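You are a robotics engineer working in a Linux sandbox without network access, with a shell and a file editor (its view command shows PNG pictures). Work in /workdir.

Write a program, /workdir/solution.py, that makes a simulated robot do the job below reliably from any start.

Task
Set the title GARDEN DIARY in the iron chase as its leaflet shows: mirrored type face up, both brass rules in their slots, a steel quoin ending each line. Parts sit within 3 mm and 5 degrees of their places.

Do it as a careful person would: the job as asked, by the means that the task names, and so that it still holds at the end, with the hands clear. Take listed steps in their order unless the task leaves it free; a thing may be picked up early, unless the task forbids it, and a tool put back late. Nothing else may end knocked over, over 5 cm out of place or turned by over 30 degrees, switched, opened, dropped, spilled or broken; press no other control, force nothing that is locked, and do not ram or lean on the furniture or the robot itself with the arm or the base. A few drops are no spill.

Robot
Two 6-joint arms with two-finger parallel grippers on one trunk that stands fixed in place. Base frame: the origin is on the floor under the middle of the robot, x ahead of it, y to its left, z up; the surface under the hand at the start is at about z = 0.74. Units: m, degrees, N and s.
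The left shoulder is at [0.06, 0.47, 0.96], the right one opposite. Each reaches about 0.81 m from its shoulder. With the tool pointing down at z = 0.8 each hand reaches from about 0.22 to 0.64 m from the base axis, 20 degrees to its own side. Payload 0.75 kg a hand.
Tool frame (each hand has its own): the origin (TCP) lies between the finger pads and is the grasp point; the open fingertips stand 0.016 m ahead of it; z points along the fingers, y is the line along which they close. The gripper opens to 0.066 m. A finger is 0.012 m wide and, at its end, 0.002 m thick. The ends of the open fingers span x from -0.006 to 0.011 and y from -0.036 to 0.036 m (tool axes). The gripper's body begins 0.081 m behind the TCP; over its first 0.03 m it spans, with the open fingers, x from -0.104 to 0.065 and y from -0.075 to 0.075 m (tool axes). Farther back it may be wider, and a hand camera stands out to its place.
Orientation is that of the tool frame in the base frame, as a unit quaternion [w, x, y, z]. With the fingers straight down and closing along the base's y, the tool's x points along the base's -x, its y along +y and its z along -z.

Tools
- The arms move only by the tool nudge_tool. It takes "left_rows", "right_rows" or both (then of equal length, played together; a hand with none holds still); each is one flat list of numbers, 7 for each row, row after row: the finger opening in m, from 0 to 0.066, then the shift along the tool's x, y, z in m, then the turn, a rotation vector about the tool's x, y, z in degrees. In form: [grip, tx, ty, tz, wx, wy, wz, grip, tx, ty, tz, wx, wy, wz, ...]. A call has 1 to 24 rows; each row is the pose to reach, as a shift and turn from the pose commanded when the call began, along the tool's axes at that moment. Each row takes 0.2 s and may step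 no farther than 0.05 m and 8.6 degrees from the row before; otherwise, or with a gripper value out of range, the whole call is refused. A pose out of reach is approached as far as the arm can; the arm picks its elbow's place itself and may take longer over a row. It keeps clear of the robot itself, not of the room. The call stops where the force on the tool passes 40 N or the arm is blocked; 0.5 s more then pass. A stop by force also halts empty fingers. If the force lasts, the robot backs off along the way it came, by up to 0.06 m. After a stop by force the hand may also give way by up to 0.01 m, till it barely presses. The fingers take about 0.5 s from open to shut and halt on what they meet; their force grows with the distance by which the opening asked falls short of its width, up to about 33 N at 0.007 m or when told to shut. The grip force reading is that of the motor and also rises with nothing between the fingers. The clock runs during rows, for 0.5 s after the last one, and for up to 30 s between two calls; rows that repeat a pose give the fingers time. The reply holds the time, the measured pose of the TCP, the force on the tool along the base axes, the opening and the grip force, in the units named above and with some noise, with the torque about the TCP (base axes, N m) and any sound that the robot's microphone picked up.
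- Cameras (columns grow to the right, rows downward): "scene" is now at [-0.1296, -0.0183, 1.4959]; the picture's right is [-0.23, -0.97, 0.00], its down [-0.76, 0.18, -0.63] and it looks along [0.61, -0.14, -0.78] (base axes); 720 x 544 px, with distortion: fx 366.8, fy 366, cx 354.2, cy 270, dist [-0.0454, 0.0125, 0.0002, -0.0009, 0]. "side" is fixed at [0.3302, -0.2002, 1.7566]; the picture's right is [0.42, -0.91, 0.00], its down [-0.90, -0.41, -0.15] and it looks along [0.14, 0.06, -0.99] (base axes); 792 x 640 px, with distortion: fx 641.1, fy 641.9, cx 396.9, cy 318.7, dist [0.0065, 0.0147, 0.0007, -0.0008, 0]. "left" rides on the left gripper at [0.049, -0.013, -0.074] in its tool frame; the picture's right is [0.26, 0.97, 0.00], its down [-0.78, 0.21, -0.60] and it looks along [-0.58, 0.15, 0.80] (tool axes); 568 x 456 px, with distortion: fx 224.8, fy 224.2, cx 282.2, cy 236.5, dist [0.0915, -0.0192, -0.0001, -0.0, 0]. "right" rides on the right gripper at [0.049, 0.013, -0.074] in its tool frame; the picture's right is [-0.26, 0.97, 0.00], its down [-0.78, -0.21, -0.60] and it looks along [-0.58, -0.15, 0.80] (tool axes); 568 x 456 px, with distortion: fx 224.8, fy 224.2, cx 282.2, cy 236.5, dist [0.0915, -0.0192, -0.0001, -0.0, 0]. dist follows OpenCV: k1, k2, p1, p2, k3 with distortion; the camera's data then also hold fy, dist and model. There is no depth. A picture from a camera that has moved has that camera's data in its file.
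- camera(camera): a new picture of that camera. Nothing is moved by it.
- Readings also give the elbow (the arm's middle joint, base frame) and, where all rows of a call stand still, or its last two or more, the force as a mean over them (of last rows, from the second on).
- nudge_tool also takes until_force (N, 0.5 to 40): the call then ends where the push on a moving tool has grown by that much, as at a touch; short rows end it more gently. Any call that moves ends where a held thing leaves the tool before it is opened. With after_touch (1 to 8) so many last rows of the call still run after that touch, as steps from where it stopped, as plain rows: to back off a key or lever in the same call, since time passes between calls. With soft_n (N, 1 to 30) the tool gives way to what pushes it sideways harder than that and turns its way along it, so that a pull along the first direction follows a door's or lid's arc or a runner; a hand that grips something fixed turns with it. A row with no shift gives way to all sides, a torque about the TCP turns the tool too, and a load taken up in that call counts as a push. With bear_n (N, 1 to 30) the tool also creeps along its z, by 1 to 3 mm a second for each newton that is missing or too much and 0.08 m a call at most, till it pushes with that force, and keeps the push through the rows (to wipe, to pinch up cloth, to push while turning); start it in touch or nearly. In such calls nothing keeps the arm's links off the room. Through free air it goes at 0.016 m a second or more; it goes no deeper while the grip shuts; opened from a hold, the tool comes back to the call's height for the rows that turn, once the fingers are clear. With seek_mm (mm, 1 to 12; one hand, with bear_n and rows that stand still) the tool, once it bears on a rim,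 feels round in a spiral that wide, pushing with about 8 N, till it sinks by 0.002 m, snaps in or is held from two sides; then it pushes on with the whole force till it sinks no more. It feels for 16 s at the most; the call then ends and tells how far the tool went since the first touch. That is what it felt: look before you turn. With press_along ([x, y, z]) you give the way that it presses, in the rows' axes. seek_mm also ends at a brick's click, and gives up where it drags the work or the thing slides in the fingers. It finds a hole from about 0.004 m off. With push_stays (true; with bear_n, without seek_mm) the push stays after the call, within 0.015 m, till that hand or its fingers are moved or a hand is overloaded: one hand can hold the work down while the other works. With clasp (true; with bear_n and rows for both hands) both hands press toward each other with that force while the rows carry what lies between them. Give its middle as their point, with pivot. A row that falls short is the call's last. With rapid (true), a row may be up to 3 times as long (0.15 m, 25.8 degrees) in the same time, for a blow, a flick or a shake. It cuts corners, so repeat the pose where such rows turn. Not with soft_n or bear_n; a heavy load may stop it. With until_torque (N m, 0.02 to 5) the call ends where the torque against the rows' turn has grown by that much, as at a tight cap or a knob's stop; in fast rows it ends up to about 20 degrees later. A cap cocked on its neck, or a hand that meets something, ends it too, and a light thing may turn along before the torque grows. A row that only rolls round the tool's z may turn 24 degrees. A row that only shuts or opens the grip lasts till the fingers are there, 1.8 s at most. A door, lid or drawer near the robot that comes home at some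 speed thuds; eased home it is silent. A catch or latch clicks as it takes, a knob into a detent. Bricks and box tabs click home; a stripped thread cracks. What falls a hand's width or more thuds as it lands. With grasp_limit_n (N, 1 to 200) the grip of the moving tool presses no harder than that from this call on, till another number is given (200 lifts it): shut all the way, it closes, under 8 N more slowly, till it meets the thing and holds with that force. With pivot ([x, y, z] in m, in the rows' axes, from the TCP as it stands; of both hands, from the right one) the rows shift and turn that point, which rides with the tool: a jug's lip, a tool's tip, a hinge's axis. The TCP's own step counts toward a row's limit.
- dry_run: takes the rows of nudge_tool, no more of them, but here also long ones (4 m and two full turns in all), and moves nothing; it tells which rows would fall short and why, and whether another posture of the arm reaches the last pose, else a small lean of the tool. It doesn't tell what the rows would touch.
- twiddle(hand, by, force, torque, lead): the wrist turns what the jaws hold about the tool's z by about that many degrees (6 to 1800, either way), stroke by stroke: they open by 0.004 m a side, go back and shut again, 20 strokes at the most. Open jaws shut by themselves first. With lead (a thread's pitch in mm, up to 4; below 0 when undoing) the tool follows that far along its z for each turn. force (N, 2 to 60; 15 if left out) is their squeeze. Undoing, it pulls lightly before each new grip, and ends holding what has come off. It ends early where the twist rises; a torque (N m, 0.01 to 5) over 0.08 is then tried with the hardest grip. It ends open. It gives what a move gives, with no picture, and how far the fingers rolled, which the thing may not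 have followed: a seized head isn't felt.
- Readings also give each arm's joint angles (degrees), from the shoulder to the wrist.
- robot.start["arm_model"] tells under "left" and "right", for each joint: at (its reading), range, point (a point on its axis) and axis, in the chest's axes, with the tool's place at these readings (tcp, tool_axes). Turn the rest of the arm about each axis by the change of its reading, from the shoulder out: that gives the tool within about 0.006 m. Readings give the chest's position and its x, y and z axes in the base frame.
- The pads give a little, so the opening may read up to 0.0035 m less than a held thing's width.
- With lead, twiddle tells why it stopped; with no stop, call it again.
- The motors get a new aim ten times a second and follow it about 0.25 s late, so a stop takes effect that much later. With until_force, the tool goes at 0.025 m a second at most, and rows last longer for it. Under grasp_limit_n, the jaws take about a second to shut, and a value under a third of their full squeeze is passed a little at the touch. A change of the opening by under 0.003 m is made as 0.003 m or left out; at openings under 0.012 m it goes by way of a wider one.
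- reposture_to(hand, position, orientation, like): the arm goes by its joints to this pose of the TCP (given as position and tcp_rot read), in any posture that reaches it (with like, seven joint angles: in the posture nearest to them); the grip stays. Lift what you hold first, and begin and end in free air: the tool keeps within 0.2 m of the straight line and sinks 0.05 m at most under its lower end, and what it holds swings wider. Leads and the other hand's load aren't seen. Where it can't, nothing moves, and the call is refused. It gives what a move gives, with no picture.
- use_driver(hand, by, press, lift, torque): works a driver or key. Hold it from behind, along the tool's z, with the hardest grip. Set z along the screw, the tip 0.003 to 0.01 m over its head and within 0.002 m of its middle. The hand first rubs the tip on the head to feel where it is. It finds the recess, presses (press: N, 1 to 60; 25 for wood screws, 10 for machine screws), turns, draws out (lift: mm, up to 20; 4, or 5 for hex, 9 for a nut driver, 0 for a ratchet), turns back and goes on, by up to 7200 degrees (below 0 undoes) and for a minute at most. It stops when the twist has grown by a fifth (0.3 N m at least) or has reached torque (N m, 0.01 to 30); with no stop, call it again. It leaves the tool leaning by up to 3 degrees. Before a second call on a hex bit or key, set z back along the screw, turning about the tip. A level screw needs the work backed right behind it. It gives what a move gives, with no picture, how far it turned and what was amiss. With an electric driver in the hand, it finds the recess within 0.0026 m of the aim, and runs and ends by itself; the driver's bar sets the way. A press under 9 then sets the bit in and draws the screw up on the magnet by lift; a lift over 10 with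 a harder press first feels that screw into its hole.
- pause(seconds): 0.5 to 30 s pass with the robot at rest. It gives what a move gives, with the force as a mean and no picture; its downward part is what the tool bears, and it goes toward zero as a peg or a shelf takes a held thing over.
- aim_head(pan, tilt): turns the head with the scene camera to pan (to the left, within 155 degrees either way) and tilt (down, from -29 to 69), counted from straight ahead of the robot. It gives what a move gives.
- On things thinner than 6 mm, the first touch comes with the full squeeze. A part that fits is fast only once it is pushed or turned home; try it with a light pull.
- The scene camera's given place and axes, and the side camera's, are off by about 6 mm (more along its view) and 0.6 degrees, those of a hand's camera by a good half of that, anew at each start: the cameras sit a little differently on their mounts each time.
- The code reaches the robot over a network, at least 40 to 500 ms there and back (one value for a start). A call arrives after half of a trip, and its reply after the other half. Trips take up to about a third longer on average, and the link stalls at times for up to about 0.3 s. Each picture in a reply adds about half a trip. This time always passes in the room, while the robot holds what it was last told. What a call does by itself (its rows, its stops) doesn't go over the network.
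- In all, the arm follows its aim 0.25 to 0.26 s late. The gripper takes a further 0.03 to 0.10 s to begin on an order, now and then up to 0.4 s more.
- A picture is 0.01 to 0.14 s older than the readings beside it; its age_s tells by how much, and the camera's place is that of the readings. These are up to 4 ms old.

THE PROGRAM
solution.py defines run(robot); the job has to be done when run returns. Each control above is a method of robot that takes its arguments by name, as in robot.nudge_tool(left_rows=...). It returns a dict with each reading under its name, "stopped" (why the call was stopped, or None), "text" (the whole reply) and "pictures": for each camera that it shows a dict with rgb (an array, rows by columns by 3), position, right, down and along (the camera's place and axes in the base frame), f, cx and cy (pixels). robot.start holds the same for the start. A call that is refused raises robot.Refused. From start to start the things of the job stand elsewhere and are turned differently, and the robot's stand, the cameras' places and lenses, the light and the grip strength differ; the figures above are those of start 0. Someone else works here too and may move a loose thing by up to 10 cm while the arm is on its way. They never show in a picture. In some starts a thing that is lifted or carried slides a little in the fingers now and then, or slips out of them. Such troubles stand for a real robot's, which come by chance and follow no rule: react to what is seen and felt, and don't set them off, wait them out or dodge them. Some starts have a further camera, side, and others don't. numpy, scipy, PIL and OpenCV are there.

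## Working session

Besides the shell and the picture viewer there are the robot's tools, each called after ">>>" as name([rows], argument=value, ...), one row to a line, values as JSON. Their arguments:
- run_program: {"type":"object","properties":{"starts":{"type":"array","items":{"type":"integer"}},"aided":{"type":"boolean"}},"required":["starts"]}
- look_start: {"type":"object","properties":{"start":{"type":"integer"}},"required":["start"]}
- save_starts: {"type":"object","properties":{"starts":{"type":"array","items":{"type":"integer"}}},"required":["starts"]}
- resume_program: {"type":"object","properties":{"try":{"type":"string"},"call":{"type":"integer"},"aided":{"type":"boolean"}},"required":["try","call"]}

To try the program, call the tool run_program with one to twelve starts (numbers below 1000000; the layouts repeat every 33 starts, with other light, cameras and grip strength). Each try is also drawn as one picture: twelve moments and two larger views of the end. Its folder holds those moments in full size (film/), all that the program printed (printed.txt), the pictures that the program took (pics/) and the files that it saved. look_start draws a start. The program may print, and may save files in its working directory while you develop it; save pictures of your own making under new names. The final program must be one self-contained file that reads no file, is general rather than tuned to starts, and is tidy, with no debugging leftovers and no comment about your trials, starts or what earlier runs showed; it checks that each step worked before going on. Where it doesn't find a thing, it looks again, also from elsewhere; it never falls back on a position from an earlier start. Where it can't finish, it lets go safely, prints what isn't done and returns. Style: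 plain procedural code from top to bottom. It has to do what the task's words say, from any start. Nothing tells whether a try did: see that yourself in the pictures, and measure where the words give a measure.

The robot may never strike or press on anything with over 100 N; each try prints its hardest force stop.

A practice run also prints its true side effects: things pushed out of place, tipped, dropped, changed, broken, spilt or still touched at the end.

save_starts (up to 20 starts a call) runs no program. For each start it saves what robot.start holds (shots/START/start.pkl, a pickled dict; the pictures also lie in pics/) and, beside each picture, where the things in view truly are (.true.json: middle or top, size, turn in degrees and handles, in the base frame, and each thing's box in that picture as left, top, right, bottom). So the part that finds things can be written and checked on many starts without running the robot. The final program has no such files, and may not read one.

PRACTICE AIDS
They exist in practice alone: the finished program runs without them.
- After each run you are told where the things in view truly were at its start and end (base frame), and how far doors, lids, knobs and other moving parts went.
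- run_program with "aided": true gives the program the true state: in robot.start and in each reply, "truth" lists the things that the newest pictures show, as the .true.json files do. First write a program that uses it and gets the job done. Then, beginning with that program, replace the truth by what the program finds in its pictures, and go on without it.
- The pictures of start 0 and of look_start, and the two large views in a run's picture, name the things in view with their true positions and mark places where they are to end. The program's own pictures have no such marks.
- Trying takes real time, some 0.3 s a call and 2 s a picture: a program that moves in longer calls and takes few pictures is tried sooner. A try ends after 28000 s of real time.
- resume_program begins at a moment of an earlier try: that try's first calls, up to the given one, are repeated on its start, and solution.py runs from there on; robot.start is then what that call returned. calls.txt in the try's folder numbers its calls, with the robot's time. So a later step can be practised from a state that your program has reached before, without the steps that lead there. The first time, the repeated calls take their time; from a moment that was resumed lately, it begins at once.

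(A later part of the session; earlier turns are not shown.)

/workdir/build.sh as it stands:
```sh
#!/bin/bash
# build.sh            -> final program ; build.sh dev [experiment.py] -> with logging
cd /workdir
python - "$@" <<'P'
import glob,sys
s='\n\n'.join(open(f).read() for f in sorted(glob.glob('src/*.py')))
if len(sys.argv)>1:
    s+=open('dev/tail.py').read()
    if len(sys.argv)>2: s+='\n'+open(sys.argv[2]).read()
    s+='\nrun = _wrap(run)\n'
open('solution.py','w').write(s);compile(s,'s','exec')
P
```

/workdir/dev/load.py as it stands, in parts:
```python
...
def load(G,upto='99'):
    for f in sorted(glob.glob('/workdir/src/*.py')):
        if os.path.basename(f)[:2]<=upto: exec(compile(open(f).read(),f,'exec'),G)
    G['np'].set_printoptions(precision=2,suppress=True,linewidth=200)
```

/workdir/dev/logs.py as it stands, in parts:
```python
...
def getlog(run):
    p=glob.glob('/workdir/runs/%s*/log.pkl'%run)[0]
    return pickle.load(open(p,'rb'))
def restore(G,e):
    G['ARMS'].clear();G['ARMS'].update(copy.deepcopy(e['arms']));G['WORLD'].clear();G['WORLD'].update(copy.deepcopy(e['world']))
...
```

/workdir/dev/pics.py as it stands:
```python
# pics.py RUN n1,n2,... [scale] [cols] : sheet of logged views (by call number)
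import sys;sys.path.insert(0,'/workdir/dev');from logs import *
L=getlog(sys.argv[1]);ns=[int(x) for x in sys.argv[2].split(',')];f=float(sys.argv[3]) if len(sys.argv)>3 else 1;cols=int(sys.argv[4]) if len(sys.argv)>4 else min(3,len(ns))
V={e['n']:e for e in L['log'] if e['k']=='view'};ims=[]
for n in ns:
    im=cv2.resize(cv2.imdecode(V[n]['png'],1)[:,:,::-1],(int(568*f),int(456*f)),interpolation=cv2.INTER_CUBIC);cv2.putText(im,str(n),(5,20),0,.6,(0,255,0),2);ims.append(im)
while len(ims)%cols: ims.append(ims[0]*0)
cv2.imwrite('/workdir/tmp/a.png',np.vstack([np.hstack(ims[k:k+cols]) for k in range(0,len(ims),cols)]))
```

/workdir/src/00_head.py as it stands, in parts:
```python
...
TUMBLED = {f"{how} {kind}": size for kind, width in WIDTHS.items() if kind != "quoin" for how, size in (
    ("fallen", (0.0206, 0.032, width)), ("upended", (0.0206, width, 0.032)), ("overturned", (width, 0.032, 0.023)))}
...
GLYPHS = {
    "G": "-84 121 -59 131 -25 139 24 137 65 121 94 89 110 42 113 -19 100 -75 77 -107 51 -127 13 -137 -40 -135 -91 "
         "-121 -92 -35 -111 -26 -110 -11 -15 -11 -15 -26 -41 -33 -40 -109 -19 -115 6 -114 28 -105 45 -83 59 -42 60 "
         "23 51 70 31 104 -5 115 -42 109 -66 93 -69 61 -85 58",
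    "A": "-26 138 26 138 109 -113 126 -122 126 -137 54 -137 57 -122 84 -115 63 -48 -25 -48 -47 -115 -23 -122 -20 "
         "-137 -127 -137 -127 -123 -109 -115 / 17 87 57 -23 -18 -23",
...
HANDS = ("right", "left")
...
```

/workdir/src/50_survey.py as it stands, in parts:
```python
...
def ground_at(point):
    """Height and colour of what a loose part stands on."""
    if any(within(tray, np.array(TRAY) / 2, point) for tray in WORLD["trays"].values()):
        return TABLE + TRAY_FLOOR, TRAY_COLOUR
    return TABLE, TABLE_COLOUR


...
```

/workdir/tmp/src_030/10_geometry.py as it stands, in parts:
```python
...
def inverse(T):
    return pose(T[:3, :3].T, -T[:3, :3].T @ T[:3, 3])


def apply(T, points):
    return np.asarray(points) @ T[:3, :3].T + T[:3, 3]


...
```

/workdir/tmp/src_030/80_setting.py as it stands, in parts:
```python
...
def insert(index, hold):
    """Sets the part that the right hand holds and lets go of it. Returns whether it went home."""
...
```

>>> run_program(starts=[244,245,246,247])

```text
start 244: the program ran to its end; ended at 1958 s after 871 calls; force stops 0; side effects: none; picture: runs/033_start244/film.png
truly, at the start (base frame, m): iron chase middle [0.588, -0.143, 0.748], turned 92.0 degrees; letter g type middle [0.458, 0.07, 0.756], turned -95.0 degrees; letter a type middle [0.405, -0.352, 0.756], turned -77.0 degrees; letter r type middle [0.526, 0.015, 0.756], turned -97.0 degrees; letter d type middle [0.487, -0.381, 0.756], turned -65.0 degrees; letter e type middle [0.391, 0.125, 0.756], turned -87.0 degrees; letter n type middle [0.359, -0.425, 0.756], turned -72.0 degrees; leaf ornament middle [0.376, -0.476, 0.756], turned -78.0 degrees; letter d type middle [0.39, 0.017, 0.756], turned -91.0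 degrees; letter i type middle [0.47, -0.33, 0.756], turned -67.0 degrees; letter a type middle [0.459, 0.124, 0.756], turned -89.0 degrees; letter r type middle [0.441, -0.454, 0.756], turned -73.0 degrees; letter y type middle [0.39, 0.071, 0.756], turned -91.0 degrees; leaf ornament middle [0.423, -0.403, 0.756], turned -73.0 degrees; brass rule middle [0.478, -0.494, 0.756], turned 19.0 degrees; steel quoin middle [0.458, 0.016, 0.755], turned -95.0 degrees
truly, at the end (base frame, m): iron chase middle [0.358, -0.121, 0.748], turned 90.0 degrees; letter g type middle [0.331, -0.051, 0.758], turned 90.0 degrees; letter a type middle [0.331, -0.077, 0.758], turned 90.0 degrees; letter r type middle [0.385, -0.13, 0.758], turned 90.0 degrees; letter d type middle [0.331, -0.122, 0.758], turned 90.0 degrees; letter e type middle [0.331, -0.143, 0.758], turned 90.0 degrees; letter n type middle [0.331, -0.167, 0.758], turned 91.0 degrees; leaf ornament middle [0.386, -0.047, 0.758], turned 90.0 degrees; letter d type middle [0.386, -0.067, 0.758], turned 90.0 degrees; letter i type middle [0.385, -0.085, 0.758], turned 90.0 degrees; letter a type middle [0.385, -0.106, 0.758], turned 90.0 degrees; letter r type middle [0.331, -0.101, 0.758], turned 90.0 degrees; letter y type middle [0.385, -0.153, 0.758], turned 90.0 degrees; leaf ornament middle [0.385, -0.172, 0.758], turned 90.0 degrees; brass rule middle [0.296, -0.121, 0.758], turned -90.0 degrees; steel quoin middle [0.385, -0.192, 0.757], turned 90.0 degrees
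DROP 64 G right [462.  56. 837.] in chase [182. -95.]
DROP 111 G right [ 348. -241.  824.] in chase [-117.   13.]
DROP 276 R right [ 415. -366.  824.] in chase [-241.  -56.]
DROP 327 D right [ 471. -351.  824.] in chase [-225. -111.]
DROP 399 E left [401. 118. 824.] in chase [242. -31.]
DROP 470 D right [396. -41. 827.] in chase [ 84. -30.]
All parts are set.
calls 871 pics 179 real 1489 cpu 169

start 245: the program ran to its end; ended at 1841 s after 934 calls; force stops 0; side effects: none; picture: runs/033_start245/film.png
truly, at the start (base frame, m): iron chase middle [0.533, -0.137, 0.748], turned -177.0 degrees; letter g type middle [0.515, 0.102, 0.756], turned -99.0 degrees; letter a type middle [0.521, -0.358, 0.756], turned -113.0 degrees; letter r type middle [0.579, 0.042, 0.756], turned -102.0 degrees; letter d type middle [0.569, -0.43, 0.756], turned -102.0 degrees; letter e type middle [0.452, 0.161, 0.756], turned -91.0 degrees; letter n type middle [0.44, -0.39, 0.756], turned -109.0 degrees; leaf ornament middle [0.423, -0.441, 0.756], turned -114.0 degrees; letter d type middle [0.443, 0.054, 0.756], turned -95.0 degrees; letter i type middle [0.586, -0.379, 0.756], turned -103.0 degrees; letter a type middle [0.52, 0.156, 0.756], turned -93.0 degrees; letter r type middle [0.488, -0.461, 0.756], turned -109.0 degrees; letter y type middle [0.448, 0.107, 0.756], turned -95.0 degrees; leaf ornament middle [0.504, -0.41, 0.756], turned -109.0 degrees; brass rule middle [0.494, -0.516, 0.756], turned -17.0 degrees; steel quoin middle [0.511, 0.048, 0.755], turned -99.0 degrees
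truly, at the end (base frame, m): iron chase middle [0.439, -0.188, 0.748], turned -178.0 degrees; letter g type middle [0.37, -0.217, 0.758], turned -178.0 degrees; letter a type middle [0.396, -0.216, 0.758], turned -178.0 degrees; letter r type middle [0.447, -0.16, 0.758], turned -178.0 degrees; letter d type middle [0.442, -0.215, 0.758], turned -178.0 degrees; letter e type middle [0.462, -0.215, 0.758], turned -178.0 degrees; letter n type middle [0.487, -0.214, 0.758], turned -178.0 degrees; leaf ornament middle [0.365, -0.163, 0.758], turned -178.0 degrees; letter d type middle [0.385, -0.162, 0.758], turned -178.0 degrees; letter i type middle [0.403, -0.162, 0.758], turned -178.0 degrees; letter a type middle [0.423, -0.161, 0.758], turned -178.0 degrees; letter r type middle [0.42, -0.216, 0.758], turned -178.0 degrees; letter y type middle [0.47, -0.16, 0.758], turned -178.0 degrees; leaf ornament middle [0.49, -0.159, 0.758], turned -178.0 degrees; brass rule middle [0.442, -0.251, 0.758], turned -178.0 degrees; steel quoin middle [0.51, -0.159, 0.757], turned -178.0 degrees
DROP 86 G right [303. -69. 825.] in chase [ 130. -122.]
DROP 194 R right [ 483. -442.  824.] in chase [-35. 259.]
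DROP 468 leaf right [ 497. -318.  823.] in chase [-57. 135.]
DROP 549 leaf right [ 338. -216.  824.] in chase [99. 27.]
DROP 607 leaf right [ 334. -218.  823.] in chase [103.  29.]
DROP 664 leaf right [ 339. -215.  824.] in chase [97. 26.]
All parts are set.
calls 934 pics 178 real 1467 cpu 159

start 246: the program ran to its end; ended at 1450 s after 668 calls; force stops 3, the hardest at 40 N; side effects: none; picture: runs/033_start246/film.png
truly, at the start (base frame, m): iron chase middle [0.514, -0.145, 0.748], turned -92.0 degrees; letter g type middle [0.527, 0.102, 0.756], turned -89.0 degrees; letter a type middle [0.473, -0.331, 0.756], turned -100.0 degrees; letter r type middle [0.601, 0.055, 0.756], turned -91.0 degrees; letter d type middle [0.537, -0.389, 0.756], turned -89.0 degrees; letter e type middle [0.454, 0.148, 0.756], turned -80.0 degrees; letter n type middle [0.401, -0.38, 0.756], turned -95.0 degrees; leaf ornament middle [0.397, -0.433, 0.756], turned -101.0 degrees; letter d type middle [0.466, 0.041, 0.756], turned -84.0 degrees; letter i type middle [0.541, -0.336, 0.756], turned -90.0 degrees; letter a type middle [0.522, 0.156, 0.756], turned -82.0 degrees; letter r type middle [0.465, -0.438, 0.756], turned -96.0 degrees; letter y type middle [0.46, 0.095, 0.756], turned -84.0 degrees; leaf ornament middle [0.469, -0.385, 0.756], turned -96.0 degrees; brass rule middle [0.483, -0.49, 0.756], turned -4.0 degrees; steel quoin middle [0.533, 0.048, 0.755], turned -88.0 degrees
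truly, at the end (base frame, m): iron chase middle [0.428, -0.179, 0.748], turned -97.0 degrees; letter g type middle [0.447, -0.252, 0.758], turned -96.0 degrees; letter a type middle [0.45, -0.226, 0.758], turned -96.0 degrees; letter r type middle [0.402, -0.168, 0.758], turned -96.0 degrees; letter d type middle [0.455, -0.181, 0.758], turned -96.0 degrees; letter e type middle [0.458, -0.16, 0.758], turned -96.0 degrees; letter n type middle [0.46, -0.137, 0.758], turned -96.0 degrees; leaf ornament middle [0.393, -0.249, 0.758], turned -97.0 degrees; letter d type middle [0.395, -0.229, 0.758], turned -96.0 degrees; letter i type middle [0.397, -0.211, 0.758], turned -96.0 degrees; letter a type middle [0.399, -0.191, 0.758], turned -96.0 degrees; letter r type middle [0.453, -0.202, 0.758], turned -96.0 degrees; letter y type middle [0.404, -0.147, 0.758], turned -96.0 degrees; leaf ornament middle [0.407, -0.128, 0.758], turned -96.0 degrees; brass rule middle [0.49, -0.186, 0.758], turned -97.0 degrees; steel quoin middle [0.533, 0.048, 0.755], turned -88.0 degrees
DROP 253 R left [381. -10. 843.] in chase [-158.  -71.]
DROP 336 Y left [361.  43. 824.] in chase [-209.  -97.]
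DROP 348 Y right [ 353. -128.  827.] in chase [-37. -86.]
DROP 439 rule right [298. -33. 821.] in chase [-126. -151.]
STOPPED 482 stopped in row 4 (right hand): the held thing left the tool; the commanded pose is now the measured one
STOPPED 528 stopped in row 7 (right hand): the force on the tool passed its limit at 40 N (the readings are from after the
STOPPED 542 stopped in row 7 (right hand): the force on the tool passed its limit at 40 N (the readings are from after the
STOPPED 557 stopped in row 7 (right hand): the force on the tool passed its limit at 40 N (the readings are from after the
Stopped before the last check: no rule could be taken
Not set, or not seen seated: rule (part 15), quoin (part 16), quoin (part 17)
calls 668 pics 125 real 1051 cpu 114

start 247: the program ran to its end; ended at 989 s after 501 calls; force stops 0; side effects: none; picture: runs/033_start247/film.png
truly, at the start (base frame, m): iron chase middle [0.457, -0.16, 0.748], turned -165.0 degrees; letter g type middle [0.477, 0.116, 0.756], turned -94.0 degrees; letter a type middle [0.461, -0.327, 0.756], turned -96.0 degrees; letter r type middle [0.546, 0.063, 0.756], turned -96.0 degrees; letter d type middle [0.529, -0.381, 0.756], turned -85.0 degrees; letter e type middle [0.408, 0.169, 0.756], turned -85.0 degrees; letter n type middle [0.393, -0.38, 0.756], turned -91.0 degrees; leaf ornament middle [0.392, -0.434, 0.756], turned -97.0 degrees; letter d type middle [0.41, 0.061, 0.756], turned -90.0 degrees; letter i type middle [0.529, -0.327, 0.756], turned -86.0 degrees; letter a type middle [0.476, 0.17, 0.756], turned -88.0 degrees; letter r type middle [0.46, -0.435, 0.756], turned -92.0 degrees; letter y type middle [0.409, 0.115, 0.756], turned -89.0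 degrees; leaf ornament middle [0.461, -0.381, 0.756], turned -92.0 degrees; brass rule middle [0.482, -0.485, 0.756], turned 0.0 degrees; steel quoin middle [0.478, 0.062, 0.755], turned -93.0 degrees
truly, at the end (base frame, m): 
DROP 73 A right [ 454. -305.  823.] in chase [ 41. 140.]
Stopped before the last check: no A could be taken
Not set, or not seen seated: A (part 2), R (part 3), D (part 4), E (part 5), N (part 6), leaf (part 7), D (part 8), I (part 9), A (part 10), R (part 11), Y (part 12), leaf (part 13), rule (part 14), rule (part 15), quoin (part 16), quoin (part 17)
calls 501 pics 131 real 716 cpu 138
```

```bash
cd /workdir && export OPENBLAS_NUM_THREADS=1; python dev/sum.py 033
```

```text
033_start244 38 fc(593,-150); 56 fc(363,-124); 69 search G 1v; 103 roll_over; 105 nopick fallen G; 113 ins0 x0 False; 115 search G 1v; 148 roll_over; 152 nopick fallen G; 169 nopick overturned G; 169 roll_over; 171 search G 1v; 193 roll_over; 197 nopick overturned G; 218 roll_over; 220 nopick fallen G; 240 nopick A; 259 fc(363,-124); 278 ins2 x0 False; 280 search R 1v; 303 roll_over; 305 nopick upended R; 329 ins3 x0 False; 331 search D 1v; 351 roll_over; 355 nopick overturned D; 377 roll_over; 379 nopick fallen D; 403 search E 1v; 472 ins7 x0 False; 485 search D 5v; 492 unsettled; 492 nopick overturned D; 511 nopick overturned D; 511 roll_over; 513 search D 1v; 535 roll_over; 539 nopick overturned D; 563 roll_over; 565 nopick fallen D; 648 fc(363,-124); 718 seat13 None; 746 unsettled; 832 seat13 None; 849 mend12; 857 mend11; 864 mend5
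033_start245 53 fc(530,-133); 67 fc(438,-186); 88 ins0 x0 False; 91 search G 1v; 110 roll_over; 112 nopick fallen G; 132 roll_over; 134 nopick overturned G; 153 roll_over; 155 nopick fallen G; 196 ins2 x0 False; 198 search R 1v; 228 roll_over; 230 nopick fallen R; 470 ins12 x0 False; 472 search leaf 1v; 496 roll_over; 498 nopick fallen leaf; 517 roll_over; 519 nopick overturned leaf; 541 roll_over; 543 nopick fallen leaf; 551 ins12 x0 False; 555 search leaf 2v; 575 roll_over; 577 nopick overturned leaf; 599 roll_over; 601 nopick fallen leaf; 609 ins12 x0 False; 613 search leaf 2v; 633 roll_over; 635 nopick overturned leaf; 656 roll_over; 658 nopick fallen leaf; 666 ins12 x0 False; 670 search leaf 2v; 700 roll_over; 702 nopick overturned leaf; 721 roll_over; 723 nopick fallen leaf; 783 fc(438,-186); 796 fc(438,-186); 808 fc(438,-186); 819 ins14 x3 True; 910 mend12; 918 mend11; 926 mend5
033_start246 38 fc(520,-143); 51 fc(434,-178); 86 fc(434,-178); 278 search R 10v; 313 roll_over; 315 nopick upended R; 340 search Y 1v; 352 search Y 1v; 373 roll_over; 375 nopick upended Y; 441 ins14 x0 False; 444 search rule 1v; 459 short; 469 hand_over left; 482 STOP(the held thing left th); 482 ins14 x0 False; 484 search rule 1v; 492 unsettled; 492 nopick fallen rule; 498 unsettled; 498 nopick fallen rule; 505 unsettled; 505 nopick fallen rule; 512 unsettled; 512 nopick fallen rule; 520 unsettled; 520 nopick fallen rule; 528 STOP(the force on the tool ); 528 unsettled; 528 nopick fallen rule; 535 unsettled; 535 nopick fallen rule; 542 STOP(the force on the tool ); 542 unsettled; 542 nopick fallen rule; 549 unsettled; 549 nopick fallen rule; 557 STOP(the force on the tool ); 557 unsettled; 557 nopick fallen rule; 564 unsettled; 564 nopick fallen rule; 572 unsettled; 572 nopick fallen rule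; 580 unsettled; 580 nopick fallen rule; 588 unsettled; 588 nopick fallen rule; 595 unsettled; 595 nopick fallen rule; 602 unsettled; 602 nopick fallen rule; 609 unsettled; 609 nopick fallen rule; 617 unsettled; 617 nopick fallen rule; 625 unsettled; 625 nopick fallen rule; 633 unsettled; 633 nopick fallen rule; 641 unsettled; 641 nopick fallen rule; 648 unsettled; 648 nopick fallen rule; 656 unsettled; 656 nopick fallen rule; 664 unsettled; 664 nopick fallen rule
033_start247 38 fc(458,-159); 75 ins1 x0 False; 77 search A 1v; 81 nopick fallen A; 114 roll_over; 116 nopick upended A; 131 nopick overturned A; 131 roll_over; 134 search A 1v; 150 nopick overturned A; 150 roll_over; 153 search A 1v; 169 nopick overturned A; 169 roll_over; 172 search A 1v; 188 nopick overturned A; 188 roll_over; 191 search A 1v; 207 nopick overturned A; 207 roll_over; 210 search A 1v; 226 nopick overturned A; 226 roll_over; 229 search A 1v; 246 nopick overturned A; 246 roll_over; 249 search A 1v; 265 nopick overturned A; 265 roll_over; 268 search A 1v; 284 nopick overturned A; 284 roll_over; 287 search A 1v; 303 nopick overturned A; 303 roll_over; 306 search A 1v; 323 nopick overturned A; 323 roll_over; 326 search A 1v; 343 nopick overturned A; 343 roll_over; 346 search A 1v; 362 nopick overturned A; 362 roll_over; 365 search A 1v; 381 nopick overturned A; 381 roll_over; 384 search A 1v; 400 nopick overturned A; 400 roll_over; 403 search A 1v; 420 nopick overturned A; 420 roll_over; 423 search A 1v; 439 nopick overturned A; 439 roll_over; 442 search A 1v; 458 nopick overturned A; 458 roll_over; 461 search A 1v; 477 nopick overturned A; 477 roll_over; 480 search A 1v; 496 nopick overturned A; 496 roll_over; 499 search A 1v
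```

```bash
cd /workdir && export OPENBLAS_NUM_THREADS=1 && python dev/tr.py 033_start247 60 175 | grep -v settle | head -90
```

```text
64 < insert True
65 VIEW right
65 < chase True (459.0,-158.8,742.7|-165.5 ln0.2)
65 < measure_seat (69.9,27.4,4.8|0.6 ln0.8)
65 < check_seat True
65 < set_part None
65 > set_part 1
65 > fetch A
65 > search A 1
65 < search None
65 > pick right A(462.7,-325.4,744.0|-96.5 ln0.0) ln0 plain
69 VIEW right
72 < pick (5.2,0.0,29.7|0.0 ln179.8)
72 < fetch (5.2,0.0,29.7|0.0 ln179.8)
72 > insert 1 (5.2,0.0,29.7|0.0 ln179.8)
75 < insert False
75 > search A 2
77 VIEW right
77 < search None
77 > fetch A
77 > search A 1
77 < search None
77 > pick right fallen A(428.7,-326.8,744.0|-91.2 ln0.0) ln0
79 VIEW right
81 VIEW right
81 < pick None
81 > search A 2
81 < search None
81 > search A 1
81 < search None
81 > pick right upended A(431.4,-326.3,745.2|-90.8 ln0.3) ln0
83 VIEW right
85 VIEW right
89 < pick (0.0,3.8,28.8|90.0 ln179.9)
89 > put_down right upended A
93 < put_down upended A(320.7,-179.6,740.0|-0.4 ln0.0)
93 > search A 2
93 < search None
93 > search A 1
93 < search None
93 > pick right upended A(320.7,-179.6,740.0|-0.4 ln0.0) ln0 plain
95 VIEW right
98 < pick (4.3,0.0,28.1|0.0 ln179.8)
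98 > roll_over upended A (4.3,0.0,28.1|0.0 ln179.8)
98 > put_down right upended A
102 < put_down upended A(320.3,-238.3,740.0|90.0 ln0.0)
102 > pick right upended A(320.3,-238.3,740.0|90.0 ln0.0) ln44
104 VIEW right
106 VIEW right
109 < pick (-7.2,0.0,27.3|0.0 ln136.0)
109 > put_down right upended A
114 < put_down upended A(321.0,-180.4,740.0|-0.1 ln0.0)
114 < roll_over None
114 > search A 2
114 < search None
114 > search A 1
114 < search None
114 > pick right upended A(321.0,-180.4,740.0|-0.1 ln0.0) ln0 plain
116 VIEW right
116 < pick None
116 > search A 2
116 < search None
116 > search A 1
116 < search None
116 > pick right overturned A(326.2,-179.7,739.3|-90.0 ln0.4) ln0 plain
118 VIEW right
120 VIEW right
123 < pick (4.2,0.0,29.0|0.0 ln179.9)
123 > roll_over overturned A (4.2,0.0,29.0|0.0 ln179.9)
123 > put_down right overturned A
127 < put_down overturned A(305.5,-193.6,740.0|-90.1 ln0.0)
127 > pick right overturned A(305.5,-193.6,740.0|-90.1 ln0.0) ln44
129 VIEW right
131 VIEW right
131 < pick None
131 < roll_over None
131 > search A 2
134 VIEW right
134 < search None
134 > search A 1
134 < search None
134 > pick right overturned A(305.4,-193.9,740.0|-90.4 ln0.0) ln0 plain
137 VIEW right
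139 VIEW right
142 < pick (4.5,0.0,29.1|0.0 ln179.9)
142 > roll_over overturned A (4.5,0.0,29.1|0.0 ln179.9)
142 > put_down right overturned A
146 < put_down overturned A(305.7,-194.0,740.0|-89.9 ln0.0)
146 > pick right overturned A(305.7,-194.0,740.0|-89.9 ln0.0) ln44
148 VIEW right
```

```bash
cd /workdir && export OPENBLAS_NUM_THREADS=1 && python dev/tr.py 033_start247 116 131 f | grep -v settle | cut -c1-110 | head -70; python dev/pics.py 033_start247 118,120,129,131 0.75 4
```

```text
116 VIEW right
    fit 21x28 0.36 28 [ 1.1  0.5 -0.  -0.   0.   0.1]
    fit 28x32 0.94 87 [-1.4 -1.  -0.7 -0.4 -0.1 -7.5]
    fit 21x28 0.47 32 [0.5 1.  0.3 0.  0.  0.2]
    fit 21x32 0.15 11 [-1.  -0.7  0.9 -0.  -0.  -3.5]
    fit leaf 0.05 6 [ 0.6  1.4  0.  -0.  -0.   3.4]
    fit leaf 0.10 13 [ 0.3  1.7  0.3 -0.   0.  -7.1]
    fit leaf 0.43 43 [ 3.5  0.   0.1 -0.   0.   3.3]
    fit I 0.38 50 [-1.4  3.6  0.2 -0.1 -0.1  0. ]
    fit I 0.34 57 [ 1.5  1.6  0.7 -0.  -0.  -2.2]
    fit leaf 0.19 30 [ 1.3 -1.  -0.1  0.  -0.   1.3]
    fit 28x32 0.94 95 [-0.6 -0.5 -0.7 -0.4  0.  -7.5]
    fit 21x28 0.62 53 [ 0.8  0.6 -0.  -0.   0.1 -7.4]
    fit 21x32 0.15 11 [-0.4 -1.   0.2  0.  -0.  -2.4]
    fit Y 0.31 36 [-3.2 -4.6  0.2 -0.  -0.   3.6]
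    fit 28x32 0.52 26 [-2.1 -1.7  0.   0.  -0.1  6.3]
116 < pick None
116 > search A 2
116 < search None
116 > search A 1
116 < search None
116 > pick right overturned A(326.2,-179.7,739.3|-90.0 ln0.4) ln0 plain
118 VIEW right
    fit 28x32 0.75 63 [-0.  -0.4  0.2 -0.   0.2 -0.1]
    fit 21x28 0.40 28 [-0.5  0.3  0.   0.  -0.   0. ]
    fit 28x32 0.75 63 [-1.9  0.4  0.2  0.  -0.2 -0.1]
    fit 21x32 0.63 48 [-2.5  2.3 -3.6 -0.1  0.   0. ]
    fit I 0.11 19 [-1.8  3.5  0.1 -0.  -0.  -0. ]
    fit I 0.10 14 [ 2.1  1.3 -0.1 -0.   0.  -0.4]
120 VIEW right
    fit 28x32 0.95 83 [ 0.3 -0.6 -0.7  0.1  0.3  0.1]
    fit 21x28 0.53 38 [ 0.9 -0.6 -0.1  0.  -0.   0.2]
    fit 28x32 0.45 39 [-0.4 -0.5  0.5 -0.  -0.   0. ]
    fit 21x32 0.41 32 [-1.   0.3  0.  -0.   0.  -0. ]
    fit I 0.30 49 [-0.4  2.4  0.9 -0.  -0.1  0.4]
    fit I 0.12 18 [ 1.8 -3.2  0.2  0.   0.  -0.3]
123 < pick (4.2,0.0,29.0|0.0 ln179.9)
123 > roll_over overturned A (4.2,0.0,29.0|0.0 ln179.9)
123 > put_down right overturned A
127 < put_down overturned A(305.5,-193.6,740.0|-90.1 ln0.0)
127 > pick right overturned A(305.5,-193.6,740.0|-90.1 ln0.0) ln44
129 VIEW right
    fit 28x32 0.50 40 [0.3 0.4 0.4 0.2 0.  0.5]
131 VIEW right
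    fit 28x32 0.54 44 [ 0.8 -0.1 -0.1 -0.  -0.1 -0.2]
    fit 22x32 1.00 48 [ 4.6  1.8  1.2 -0.1  0.3  3.6]
    fit 16x32 0.75 36 [ 7.   1.7  0.8 -0.1  0.   4.1]
    fit 19x32 0.79 38 [ 5.9  1.6  0.9 -0.1  0.   4.3]
    fit 20x32 0.81 39 [ 5.3  1.7  1.  -0.1  0.1  4.2]
    fit 21x32 0.84 41 [ 4.9  1.7  1.1 -0.1  0.2  4. ]
    fit 24x32 0.98 47 [ 3.8  1.7  1.1 -0.1  0.1  3.8]
    fit 28x32 0.87 41 [ 0.2  1.7 -0.7  0.  -0.  -5.1]
    fit leaf 0.22 26 [-1.7  7.4  0.4 -0.1  0.  -9.6]
    fit I 0.29 34 [-1.3  8.8  0.5 -0.  -0.1  0.9]
    fit leaf 0.17 15 [ 0.1  6.1  0.4  0.  -0.   2.7]
    fit 28x32 0.49 38 [ 1.  -3.5  0.4  0.   0.1 -2.7]
    fit 21x32 0.46 32 [ 3.1 -2.3  1.  -0.  -0.  -3.1]
    fit I 0.22 36 [ 0.   0.5  0.5  0.1 -0.  -1.2]
    fit 21x28 0.49 20 [-0.3  5.7 -0.8 -0.  -0.  -2.3]
    fit I 0.93 66 [-3.1 -1.6 -0.6  0.  -0.   1.3]
    fit leaf 0.00 0 [0. 0. 0. 0. 0. 0.]
    fit leaf 0.10 12 [-2.1  0.5 -0.2  0.   0.  -4. ]
    fit 21x28 0.55 35 [-0.2  2.2  3.2 -0.  -0.3 -2.4]
    fit 28x32 0.29 23 [ 3.1  2.2 -0.1  0.  -0.   0.9]
    fit 21x28 0.98 42 [ 5.8  2.8  1.6 -0.2 -0.   3.6]
    fit 21x32 0.92 44 [-3.3  0.7 -1.9  0.3  0.2 -0.4]
    fit 28x32 0.20 12 [-0.7  0.2  1.7 -0.   0.1 -3. ]
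    fit 21x28 0.00 0 [0. 0. 0. 0. 0. 0.]
    fit 21x32 0.39 27 [ 2.4  0.8  0.4  0.1  0.  -2. ]
    fit 28x32 0.28 22 [ -0.3   3.8  -0.5  -0.   -0.2 -12.6]
```

View /workdir/tmp/a.png

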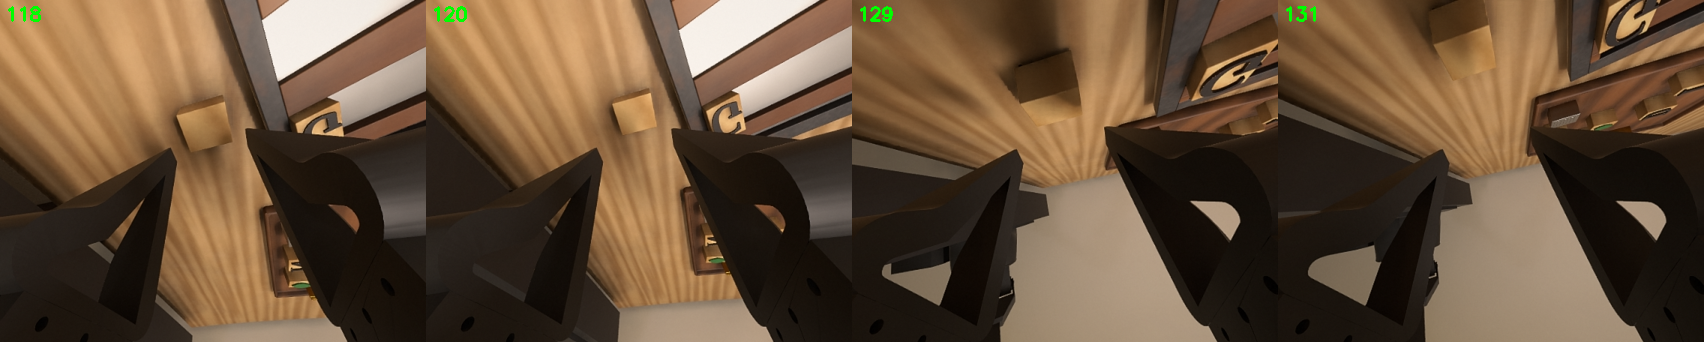

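```bash
cd /workdir && export OPENBLAS_NUM_THREADS=1 && python dev/tr.py 033_start246 469 500 m | cut -c1-170 | head -70; python dev/tr.py 033_start246 520 530 m | cut -c1-200;  python dev/pics.py 033_start246 484,488 1 2
```

```text
469   mv r 1 [393 -78 912] err [-0.5  1.2  5.3] [ 0.9 -0.2  0.1] gap 39.8
469 < hand_over [left (18.7,-0.0,24.5|180.0 ln160.1)]
469 > put_down left rule
470   mv r 5 [ 356 -380  864] err [-1.5  2.7 -0.8] [ 0.7 -0.3 -0.3] gap 39.8
471   mv l 5 [305 -28 778] err [-0.3 -0.8 -0.7] [ 0.3  0.2 -0. ] gap 7.4
472   mv l 1 [305 -28 742] err [ 1.4 -2.5  6.3] [-0.6 -0.3  0.2] gap 7.4
473   mv l 0 [306 -30 745] err [0. 0. 0.] [0. 0. 0.] gap 23.4
474   mv l 1 [306 -30 816] err [ 0.3 -0.5  3.2] [-0.2 -0.2  0.2] gap 23.8
474 < put_down rule(306.5,-47.6,740.0|90.2 ln0.0)
474 > search rule 1
474 < search None
474 > search rule 1
474 < search None
474 > pick right rule(306.5,-47.6,740.0|90.2 ln0.0) ln0 plain
475   mv l 5 [336 300 904] err [-2.   1.5  1.9] [-0.2 -0.3  0.7] gap 23.8
476   mv r 5 [307 -73 823] err [-0.2  1.3  2.3] [-0.1 -0.2  0.4] gap 25.7
477 VIEW right
478   mv r 1 [303 -45 772] err [0.5 0.6 2. ] [ 0.3 -0.2  0.2] gap 25.7
479   mv r 7 [303 -45 748] err [0.3 0.7 1.9] [ 0.1 -0.   0.1] gap 25.7
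480   mv r 7 [303 -45 748] err [ 0.3 -0.4  0.4] [ 0.1 -0.2  0. ] gap 25.7
480 < settle True
481   mv r 0 [303 -45 748] err [0. 0. 0.] [0. 0. 0.] gap 7.4
481 < pick (3.5,0.0,29.2|0.0 ln179.9)
481 < fetch (3.5,0.0,29.2|0.0 ln179.9)
481 > insert 14 (3.5,0.0,29.2|0.0 ln179.9)
482 STOP stopped in row 4 (right hand): the held thing left the tool; the commanded pose is now the measured one
482   mv r 5 [ 375 -135  798] err [-73.9  89.5  10.1] [  16.6    3.8 -173.6] gap 0.0
482 < insert False
482 > search rule 1
483   mv r 5 [326 -16 878] err [0.  1.3 8.5] [ 0.8 -0.1 -0.1] gap 65.9
484 VIEW right
484 < search None
484 > fetch rule
484 > search rule 1
484 < search None
484 > pick right fallen rule(286.4,-46.3,740.0|-92.4 ln0.0) ln0 plain
486   mv r 5 [288  -5 811] err [1.5 1.1 2.3] [ 0.6 -0.4  0.2] gap 41.0
487 VIEW right
488   mv r 1 [287 -30 758] err [-0.5  1.3  2.4] [-0.  -0.1 -0. ] gap 41.0
489   mv r 7 [287 -30 734] err [0.2 0.9 4.9] [-0.1  0.1 -0.1] gap 40.6
490   mv r 7 [287 -30 734] err [0.7 0.7 4.8] [ 0.2 -0.  -1.1] gap 39.8
491   mv r 7 [287 -30 734] err [2.2 2.3 4.6] [ 0.6 -0.4  0.4] gap 40.2
492   mv r 7 [287 -30 734] err [-1.  -2.5  4.6] [-0.3 -0.  -0.9] gap 39.4
492 < settle False
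492 < pick None
492 > search rule 1
492 < search None
492 > search rule 1
492 < search None
492 > pick right fallen rule(286.6,-45.6,733.3|-92.5 ln0.2) ln0 plain
493   mv r 5 [288  -5 804] err [ -4.7  -2.1 -14.5] [-0.5  0.4  1.2] gap 41.0
494   mv r 5 [288  -5 804] err [ 2.2  2.6 -0.6] [ 0.3 -0.3  0.4] gap 41.0
495 VIEW right
496   mv r 1 [287 -30 758] err [0.4 1.2 1.9] [ 0.  -0.1  0.2] gap 41.0
497   mv r 7 [287 -30 734] err [ 0.4 -1.1  5.6] [-0.2  0.2 -0.3] gap 40.2
498   mv r 7 [287 -30 734] err [2.2 4.1 5.7] [ 0.8 -0.6 -0. ] gap 40.6
498 < settle False
498 < pick None
498 > search rule 1
498 < search None
498 > search rule 1
498 < search None
498 > pick right fallen rule(286.3,-45.5,732.3|-92.5 ln0.8) ln1 plain
499   mv r 5 [288  -5 804] err [-2.5  0.2 -5.1] [0.  0.  0.4] gap 41.0
500 VIEW right
520   mv r 7 [287 -30 734] err [ 1.  -0.2  5.3] [-0.1 -0.  -0.5] gap 39.4
520 < settle False
520 < pick None
520 > search rule 1
520 < search None
520 > search rule 1
520 < search None
520 > pick right fallen rule(286.5,-45.6,732.5|-92.5 ln0.5) ln0 plain
521   mv r 5 [288  -5 804] err [ -2.   -0.4 -12.8] [-0.1 -0.1  0.9] gap 41.0
522   mv r 5 [288  -5 804] err [-0.3 -0.9 -2.8] [-0.   0.3  0.1] gap 41.0
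523 VIEW right
524   mv r 1 [287 -30 757] err [ 1.  -0.1  0.1] [-0.1 -0.   0.4] gap 41.0
525   mv r 7 [287 -30 733] err [ 1.6 -1.3  5.7] [-0.3 -0.  -1.1] gap 39.8
526   mv r 7 [287 -30 733] err [-0.5  2.1  5.7] [ 0.4 -0.1  0. ] gap 39.8
527   mv r 7 [287 -30 733] err [0.1 0.4 5.8] [ 0.  -0.2  0.5] gap 39.4
528 STOP stopped in row 7 (right hand): the force on the tool passed its limit at 40 N (the readings are from after the stop); the commanded pose is now the measured one
528   mv r 7 [287 -30 733] err [-0.1  1.6  5.9] [ 0.3  0.  -0.9] gap 40.6
528 < settle False
528 < pick None
528 > search rule 1
528 < search None
528 > search rule 1
528 < search None
528 > pick right fallen rule(286.5,-45.5,732.1|-92.4 ln0.5) ln0 plain
529   mv r 5 [288  -5 803] err [1.6 2.4 8.9] [ 1.1 -0.6  0.1] gap 41.0
530 VIEW rightTraceback (most recent call last):
  File "/workdir/dev/pics.py", line 6, in <module>
    im=cv2.resize(cv2.imdecode(V[n]['png'],1)[:,:,::-1],(int(568*f),int(456*f)),interpolation=cv2.INTER_CUBIC);cv2.putText(im,str(n),(5,20),0,.6,(0,255,0),2);ims.append(im)
                               ~^^^
KeyError: 488
```

```bash
cd /workdir && export OPENBLAS_NUM_THREADS=1 && python dev/tr.py 033_start246 477 487 f | cut -c1-170 | grep -v "fit [A-Zl]" | head -40;  python dev/pics.py 033_start246 477,484,487 1 3; python - <<'P'
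import sys;sys.path.insert(0,'/workdir/dev');from load import *;load(globals());from logs import *
L=getlog('033_start246')['log']
s=[e for e in L if e['k']=='in' and e['name']=='pick' and e['n']==484][0]
for h in HANDS: print(h,np.degrees(s['arms'][h]['offsets']))
for e in L:
    if e['k']=='out' and e['name']=='calibrate': print(e['r'])
print([ (e['n'],round(e['chase'][2,3]*1000,1)) for e in L if e['k']=='out' and e['name']=='measure_chase'][::4])
print([ (e['n'],(e['a'][0]['part']['T'][:3,3]*1000).round().tolist()) for e in L if e['k']=='in' and e['name']=='pick'][:30])
P
```

```text
477 VIEW right
    fit 150x8 0.70 187 [-5.   4.  -1.9 -0.5  0.3 -0.5]
    fit 150x8 0.90 222 [ 2.8 -0.1 -4.9 -0.1  0.4 -0.3]
480 < settle True
481 < pick (3.5,0.0,29.2|0.0 ln179.9)
481 < fetch (3.5,0.0,29.2|0.0 ln179.9)
481 > insert 14 (3.5,0.0,29.2|0.0 ln179.9)
482 STOP stopped in row 4 (right hand): the held thing left the tool; the commanded pose is now the measured one
482 < insert False
482 > search rule 1
484 VIEW right
    fit 150x8 0.31 76 [-6.5 -3.4 -0.7 -0.2 -0.1 -2.5]
    fit 150x8 0.23 55 [ 2.9 -6.2  0.4 -0.  -0.  -3.6]
    fit 150x8 0.37 89 [-8.7  0.5 -0.3 -0.1  0.  -0.5]
    fit 150x8 0.41 99 [-5.6 -1.7 -0.7 -0.2  0.1  1.9]
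    fit 150x8 0.45 110 [-4.3  3.7  0.4  0.   0.1 -0.3]
    fit 150x23 0.78 190 [-1.1  0.8 -3.8 -0.3  0.  -0.4]
484 < search None
484 > fetch rule
484 > search rule 1
484 < search None
484 > pick right fallen rule(286.4,-46.3,740.0|-92.4 ln0.0) ln0 plain
487 VIEW right
    fit 150x23 0.89 308 [-0.7  0.2 -6.6 -0.1  0.1 -0.1]
    fit 150x23 0.89 308 [-1.4  1.8 -6.7  0.1 -0.2 -0.5]
right [-0.61 -0.26 -0.12  2.5  -1.24 -4.1 ]
left [ 0.25 -0.04 -0.58 -2.6  -0.45  0.18]
0.0008234558509678238
0.001028570159820067
[(38, np.float64(740.3)), (51, np.float64(740.1)), (86, np.float64(740.1)), (102, np.float64(740.2)), (143, np.float64(740.4)), (171, np.float64(740.5)), (210, np.float64(740.5)), (323, np.float64(740.4)), (395, np.float64(740.6))]
[(51, [536.0, 107.0, 744.0]), (61, [292.0, -15.0, 740.0]), (75, [479.0, -328.0, 744.0]), (95, [471.0, -437.0, 744.0]), (108, [544.0, -388.0, 744.0]), (121, [460.0, 153.0, 744.0]), (131, [276.0, 1.0, 740.0]), (149, [406.0, -378.0, 744.0]), (164, [403.0, -432.0, 744.0]), (178, [474.0, 44.0, 744.0]), (189, [277.0, -359.0, 740.0]), (203, [548.0, -333.0, 744.0]), (216, [529.0, 161.0, 744.0]), (226, [277.0, -0.0, 740.0]), (245, [611.0, 60.0, 744.0]), (278, [285.0, 114.0, 740.0]), (292, [321.0, -133.0, 740.0]), (301, [321.0, -450.0, 740.0]), (313, [336.0, -434.0, 740.0]), (315, [340.0, -435.0, 741.0]), (329, [467.0, 99.0, 744.0]), (340, [364.0, 47.0, 740.0]), (352, [349.0, -83.0, 740.0]), (361, [322.0, -435.0, 740.0]), (373, [336.0, -315.0, 740.0]), (375, [339.0, -315.0, 739.0]), (388, [475.0, -383.0, 744.0]), (402, [489.0, -489.0, 744.0]), (419, [551.0, 218.0, 744.0]), (430, [278.0, -0.0, 740.0])]
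```

View /workdir/tmp/a.png

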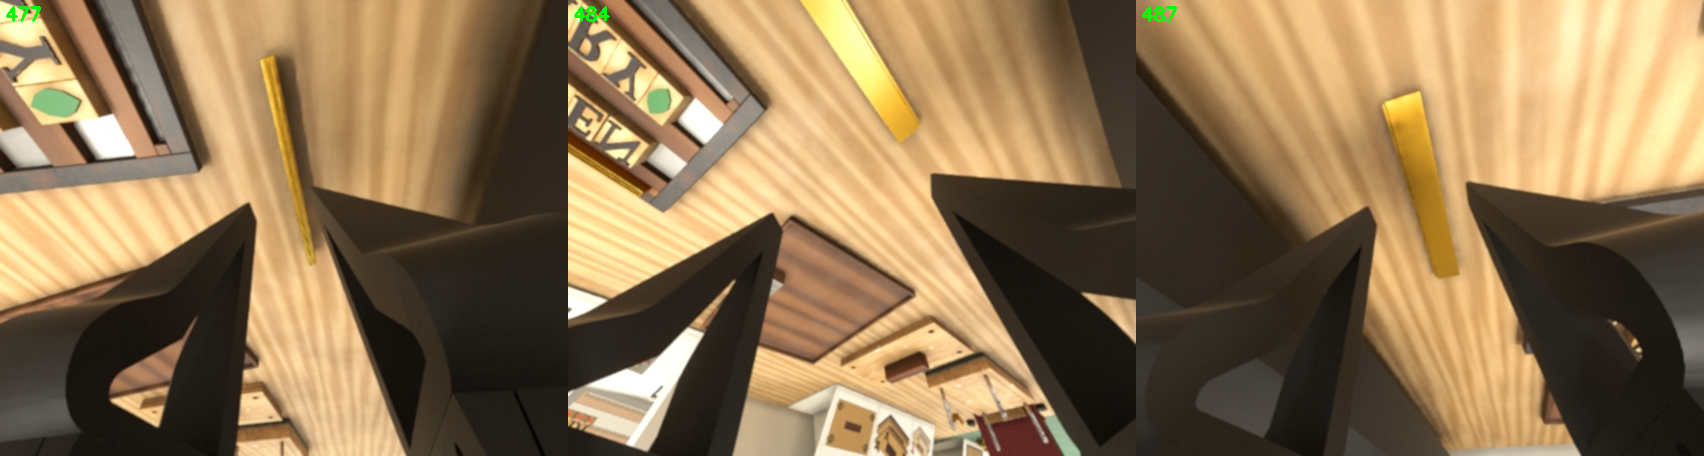

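```bash
cd /workdir && export OPENBLAS_NUM_THREADS=1 && cat > tmp/zs.py <<'P'
import sys;sys.path.insert(0,'/workdir/dev');from load import *;load(globals());from logs import *
import collections
np.set_printoptions(precision=1)
for r in sorted(os.path.basename(x) for a in sys.argv[1:] for x in glob.glob('runs/%s*'%a)):
    L=getlog(r)['log'];Z=collections.defaultdict(list);cur=None
    for e in L:
        if e['k']=='in' and e['name']=='pick': cur=e;v=None;best=None
        if cur is None: continue
        if e['k']=='view': v=e;best=None
        if e['k']=='fit' and v is not None and (best is None or e['count']*e['share']**4>best['count']*best['share']**4): best=e
        if e['k']=='out' and e['name']=='pick':
            if e['r'] is not None and best is not None:
                restore(globals(),cur);P=v['v']['T']@best['T'];k=cur['a'][0]['part']['kind']
                Z[('type' if k in GLYPHS else 'tumb' if k in TUMBLED else k)+cur['a'][0]['hand'][0]].append((P[2,3]-ground_at(P[:3,3])[0])*1000)
            cur=None
    print(r[4:],*['%s %s'%(k,np.array(z) if len(z)<4 else np.percentile(z,[0,50,100])) for k,z in sorted(Z.items())])
P
python tmp/zs.py 030 033; grep -h -A12 '"brass rule"' shots/15/pics/*scene.true.json shots/3/pics/*scene.true.json 2>/dev/null | tr -d ' \n' | cut -c1-600
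```

```text
start200 quoinl [0.6] quoinr [1.7 2.1] rulel [-0.3] ruler [7.2 4. ] typel [1.2 1.4 3.1] typer [0.2 1.8 3.5]
start201
start203 quoinr [2.1 5.5 3.6] rulel [-0.7] ruler [-1.2  2. ] typel [1.  1.4 2.1] typer [0.1 2.6 5.8]
start204 quoinl [1.7] quoinr [ 0.5 -2.3] rulel [-0.3] ruler [0.8 0.8] typel [1.3 1.7 2.5] typer [0.1 1.9 3. ]
start205 quoinl [1.2] quoinr [ 0.8 -1.7] rulel [1.4] ruler [-0.3 -1.9] typel [1.2 1.4 2. ] typer [-0.9  0.4  1.4]
start206 quoinr [2.2 8.6 0.5] rulel [1.5] ruler [-0.1  0.8] typel [0.7 1.4 2. ] typer [0.8 2.6 9.9]
start207 quoinr [ 1.3  3.4 -0.3] rulel [0.7] ruler [0.  1.2 3.4] typel [1.2 1.4 1.7] typer [0.6 2.3 5.2]
start208 quoinl [0.8] quoinr [ 2.6 -0. ] rulel [1.1] ruler [0.2 0.7] typel [1.2 1.8 3.5] typer [0.9 1.7 3.1]
start209 quoinl [1.5] quoinr [1.9 0.3] rulel [1.7] ruler [ 4.5 -0.8 -6.8] typel [1.1 1.5 2.2] typer [0.4 1.2 2.4]
start218 quoinl [1.7] quoinr [ 1.3 -1.6] rulel [0.] ruler [ 0.6 -1. ] typel [0.7 1.6 2.7] typer [-0.7  0.   2.1]
start220 quoinl [-0.] quoinr [ 0.6 -2.9] rulel [1.] ruler [ 0.6 -1.4] typel [0.8 1.3 2.7] typer [-1.8  0.1  1.5]
start226 quoinl [1.3] quoinr [ 1.8 -0.6] rulel [-0.5] ruler [-0.6  1.2] typel [1.5 2.  3.3] typer [0.2 1.6 3.6]
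start244 quoinr [ 0.8 -0.7 -1.6] rulel [2.] ruler [-1.4 -2.8] tumbl [1.4] tumbr [-2.8 -0.6  1.4] typel [1.  1.  1.3] typer [-1.2 -0.   1.1]
start245 quoinr [ 0.4  0.5 -1.6] rulel [1.6] ruler [ 0.1 -0.7] tumbr [-2.  -0.2  0.8] typel [1.2 1.3 2.5] typer [-0.8  0.5  1.8]
start246 fallen ruler [-3.9] rulel [-1.1] ruler [ 1.1 -3.8 -4.9] tumbr [-2.3 -2.   4.1] typel [1.6 1.7 3.7] typer [-4.3  0.4  1.4]
start247 tumbr [-1.4 -1.1  1.2] typel [1.7] typer [1.3 1.1]
{"time_s":0.0,"things":[{"name":"ironchase","centre":[0.514,-0.145,0.748],"size":[0.192,0.16,0.016],"yaw":-92.0,"tilt":0,"foot_top_z":[0.74,0.756],"box":[277,233,353,291]},{"name":"lettergtype","centre":[0.527,0.102,0.756],"size":[0.024,0.032,0.023],"yaw":-89.0,"tilt":0,"foot_top_z":[0.744,0.767],"box":[223,273,236,287]},{"name":"letteratype","centre":[0.473,-0.331,0.756],"size":[0.028,0.032,0.023],"yaw":-100.0,"tilt":0,"foot_top_z":[0.744,0.767],"box":[371,245,383,258]},{"name":"letterrtype","centre":[0.601,0.055,0.756],"size":[0.02,0.032,0.023],"yaw":-91.0,"tilt":0,"foot_top_z":[0.744,0.767]
```

```bash
cd /workdir && export OPENBLAS_NUM_THREADS=1 && cat > tmp/slips.py <<'P'
import sys;sys.path.insert(0,'/workdir/dev');from load import *;load(globals());from logs import *
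np.set_printoptions(precision=0)
for r in sorted(os.path.basename(x) for x in glob.glob('runs/0[123]*')):
    try: L=getlog(r)['log']
    except Exception: continue
    ch=None;grip_t=None;what=None;p0=None
    for e in L:
        if e['k']=='out' and e.get('chase') is not None: ch=e['chase']
        if e['k']=='in' and e['name']=='pick':
            a=e['a'][0];what=a['part']['kind'] if isinstance(a,dict) and 'part' in a else str(a)[:20]
        if e['k']=='call' and e['name']=='nudge_tool':
            h='left' if 'left_rows' in e['kw'] else 'right';rows=e['kw'][h+'_rows']
            if rows[0]>0: grip_t=None
            elif grip_t is None: grip_t=e['r']['t'];p0=np.array(e['r'][h+'_position'])
            s=e['r'].get('stopped')
            if s and 'held thing' in s:
                p=np.array(e['r'][h+'_position'])
                print(r,e['n'],h,what,s[11:18],'of',len(rows)//7,'t %.1f'%(e['r']['t']-grip_t),'moved',(p-p0)*1000,'chase',None if ch is None else apply(inverse(ch),p)*1000)
P
python tmp/slips.py
```

```text
016_start9 339 left left row 4 ( of 19 t 1.9 moved [ 1. -2. 56.] chase [-399.   20.   82.]
017_start9 321 right right row 4 ( of 18 t 1.8 moved [-0.  3. 52.] chase [322.  50.  80.]
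018_start9 351 right right row 6 ( of 6 t 2.2 moved [-2.  1. 52.] chase [325.  47.  78.]Traceback (most recent call last):
  File "/workdir/tmp/slips.py", line 18, in <module>
    print(r,e['n'],h,what,s[11:18],'of',len(rows)//7,'t %.1f'%(e['r']['t']-grip_t),'moved',(p-p0)*1000,'chase',None if ch is None else apply(inverse(ch),p)*1000)
                                                               ~~~~~~~~~~~^~~~~~~
TypeError: unsupported operand type(s) for -: 'float' and 'NoneType'
```

```bash
cd /workdir && export OPENBLAS_NUM_THREADS=1 && sed -i "s/if s and 'held thing' in s:/if s and 'held thing' in s and grip_t is not None:/" tmp/slips.py && python tmp/slips.py
```

```text
016_start9 339 left left row 4 ( of 19 t 1.9 moved [ 1. -2. 56.] chase [-399.   20.   82.]
017_start9 321 right right row 4 ( of 18 t 1.8 moved [-0.  3. 52.] chase [322.  50.  80.]
018_start9 351 right right row 6 ( of 6 t 2.2 moved [-2.  1. 52.] chase [325.  47.  78.]
020_start101 378 right right row 4 ( of 20 t 1.6 moved [ 3.  0. 55.] chase [303. 208.  84.]
021_start134 609 right quoin row 5 ( of 20 t 2.4 moved [17. -2. 54.] chase [-82. -98.  79.]
024_start166 401 right quoin row 5 ( of 18 t 2.2 moved [-6. 17. 51.] chase [  10. -124.   80.]
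024_start168 48 right None row 4 ( of 11 t 13.0 moved [-117.  -15.    8.] chase [-159.  -99.   26.]
030_start207 60 left G row 17  of 17 t 4.5 moved [-209.  -99.   25.] chase [-160. -194.   53.]
030_start207 343 right rule row 8 ( of 17 t 2.7 moved [ 21. 136.  51.] chase [182.  56.  80.]
033_start246 482 right rule row 4 ( of 18 t 1.8 moved [-0.  0. 60.] chase [-112. -146.   83.]
```

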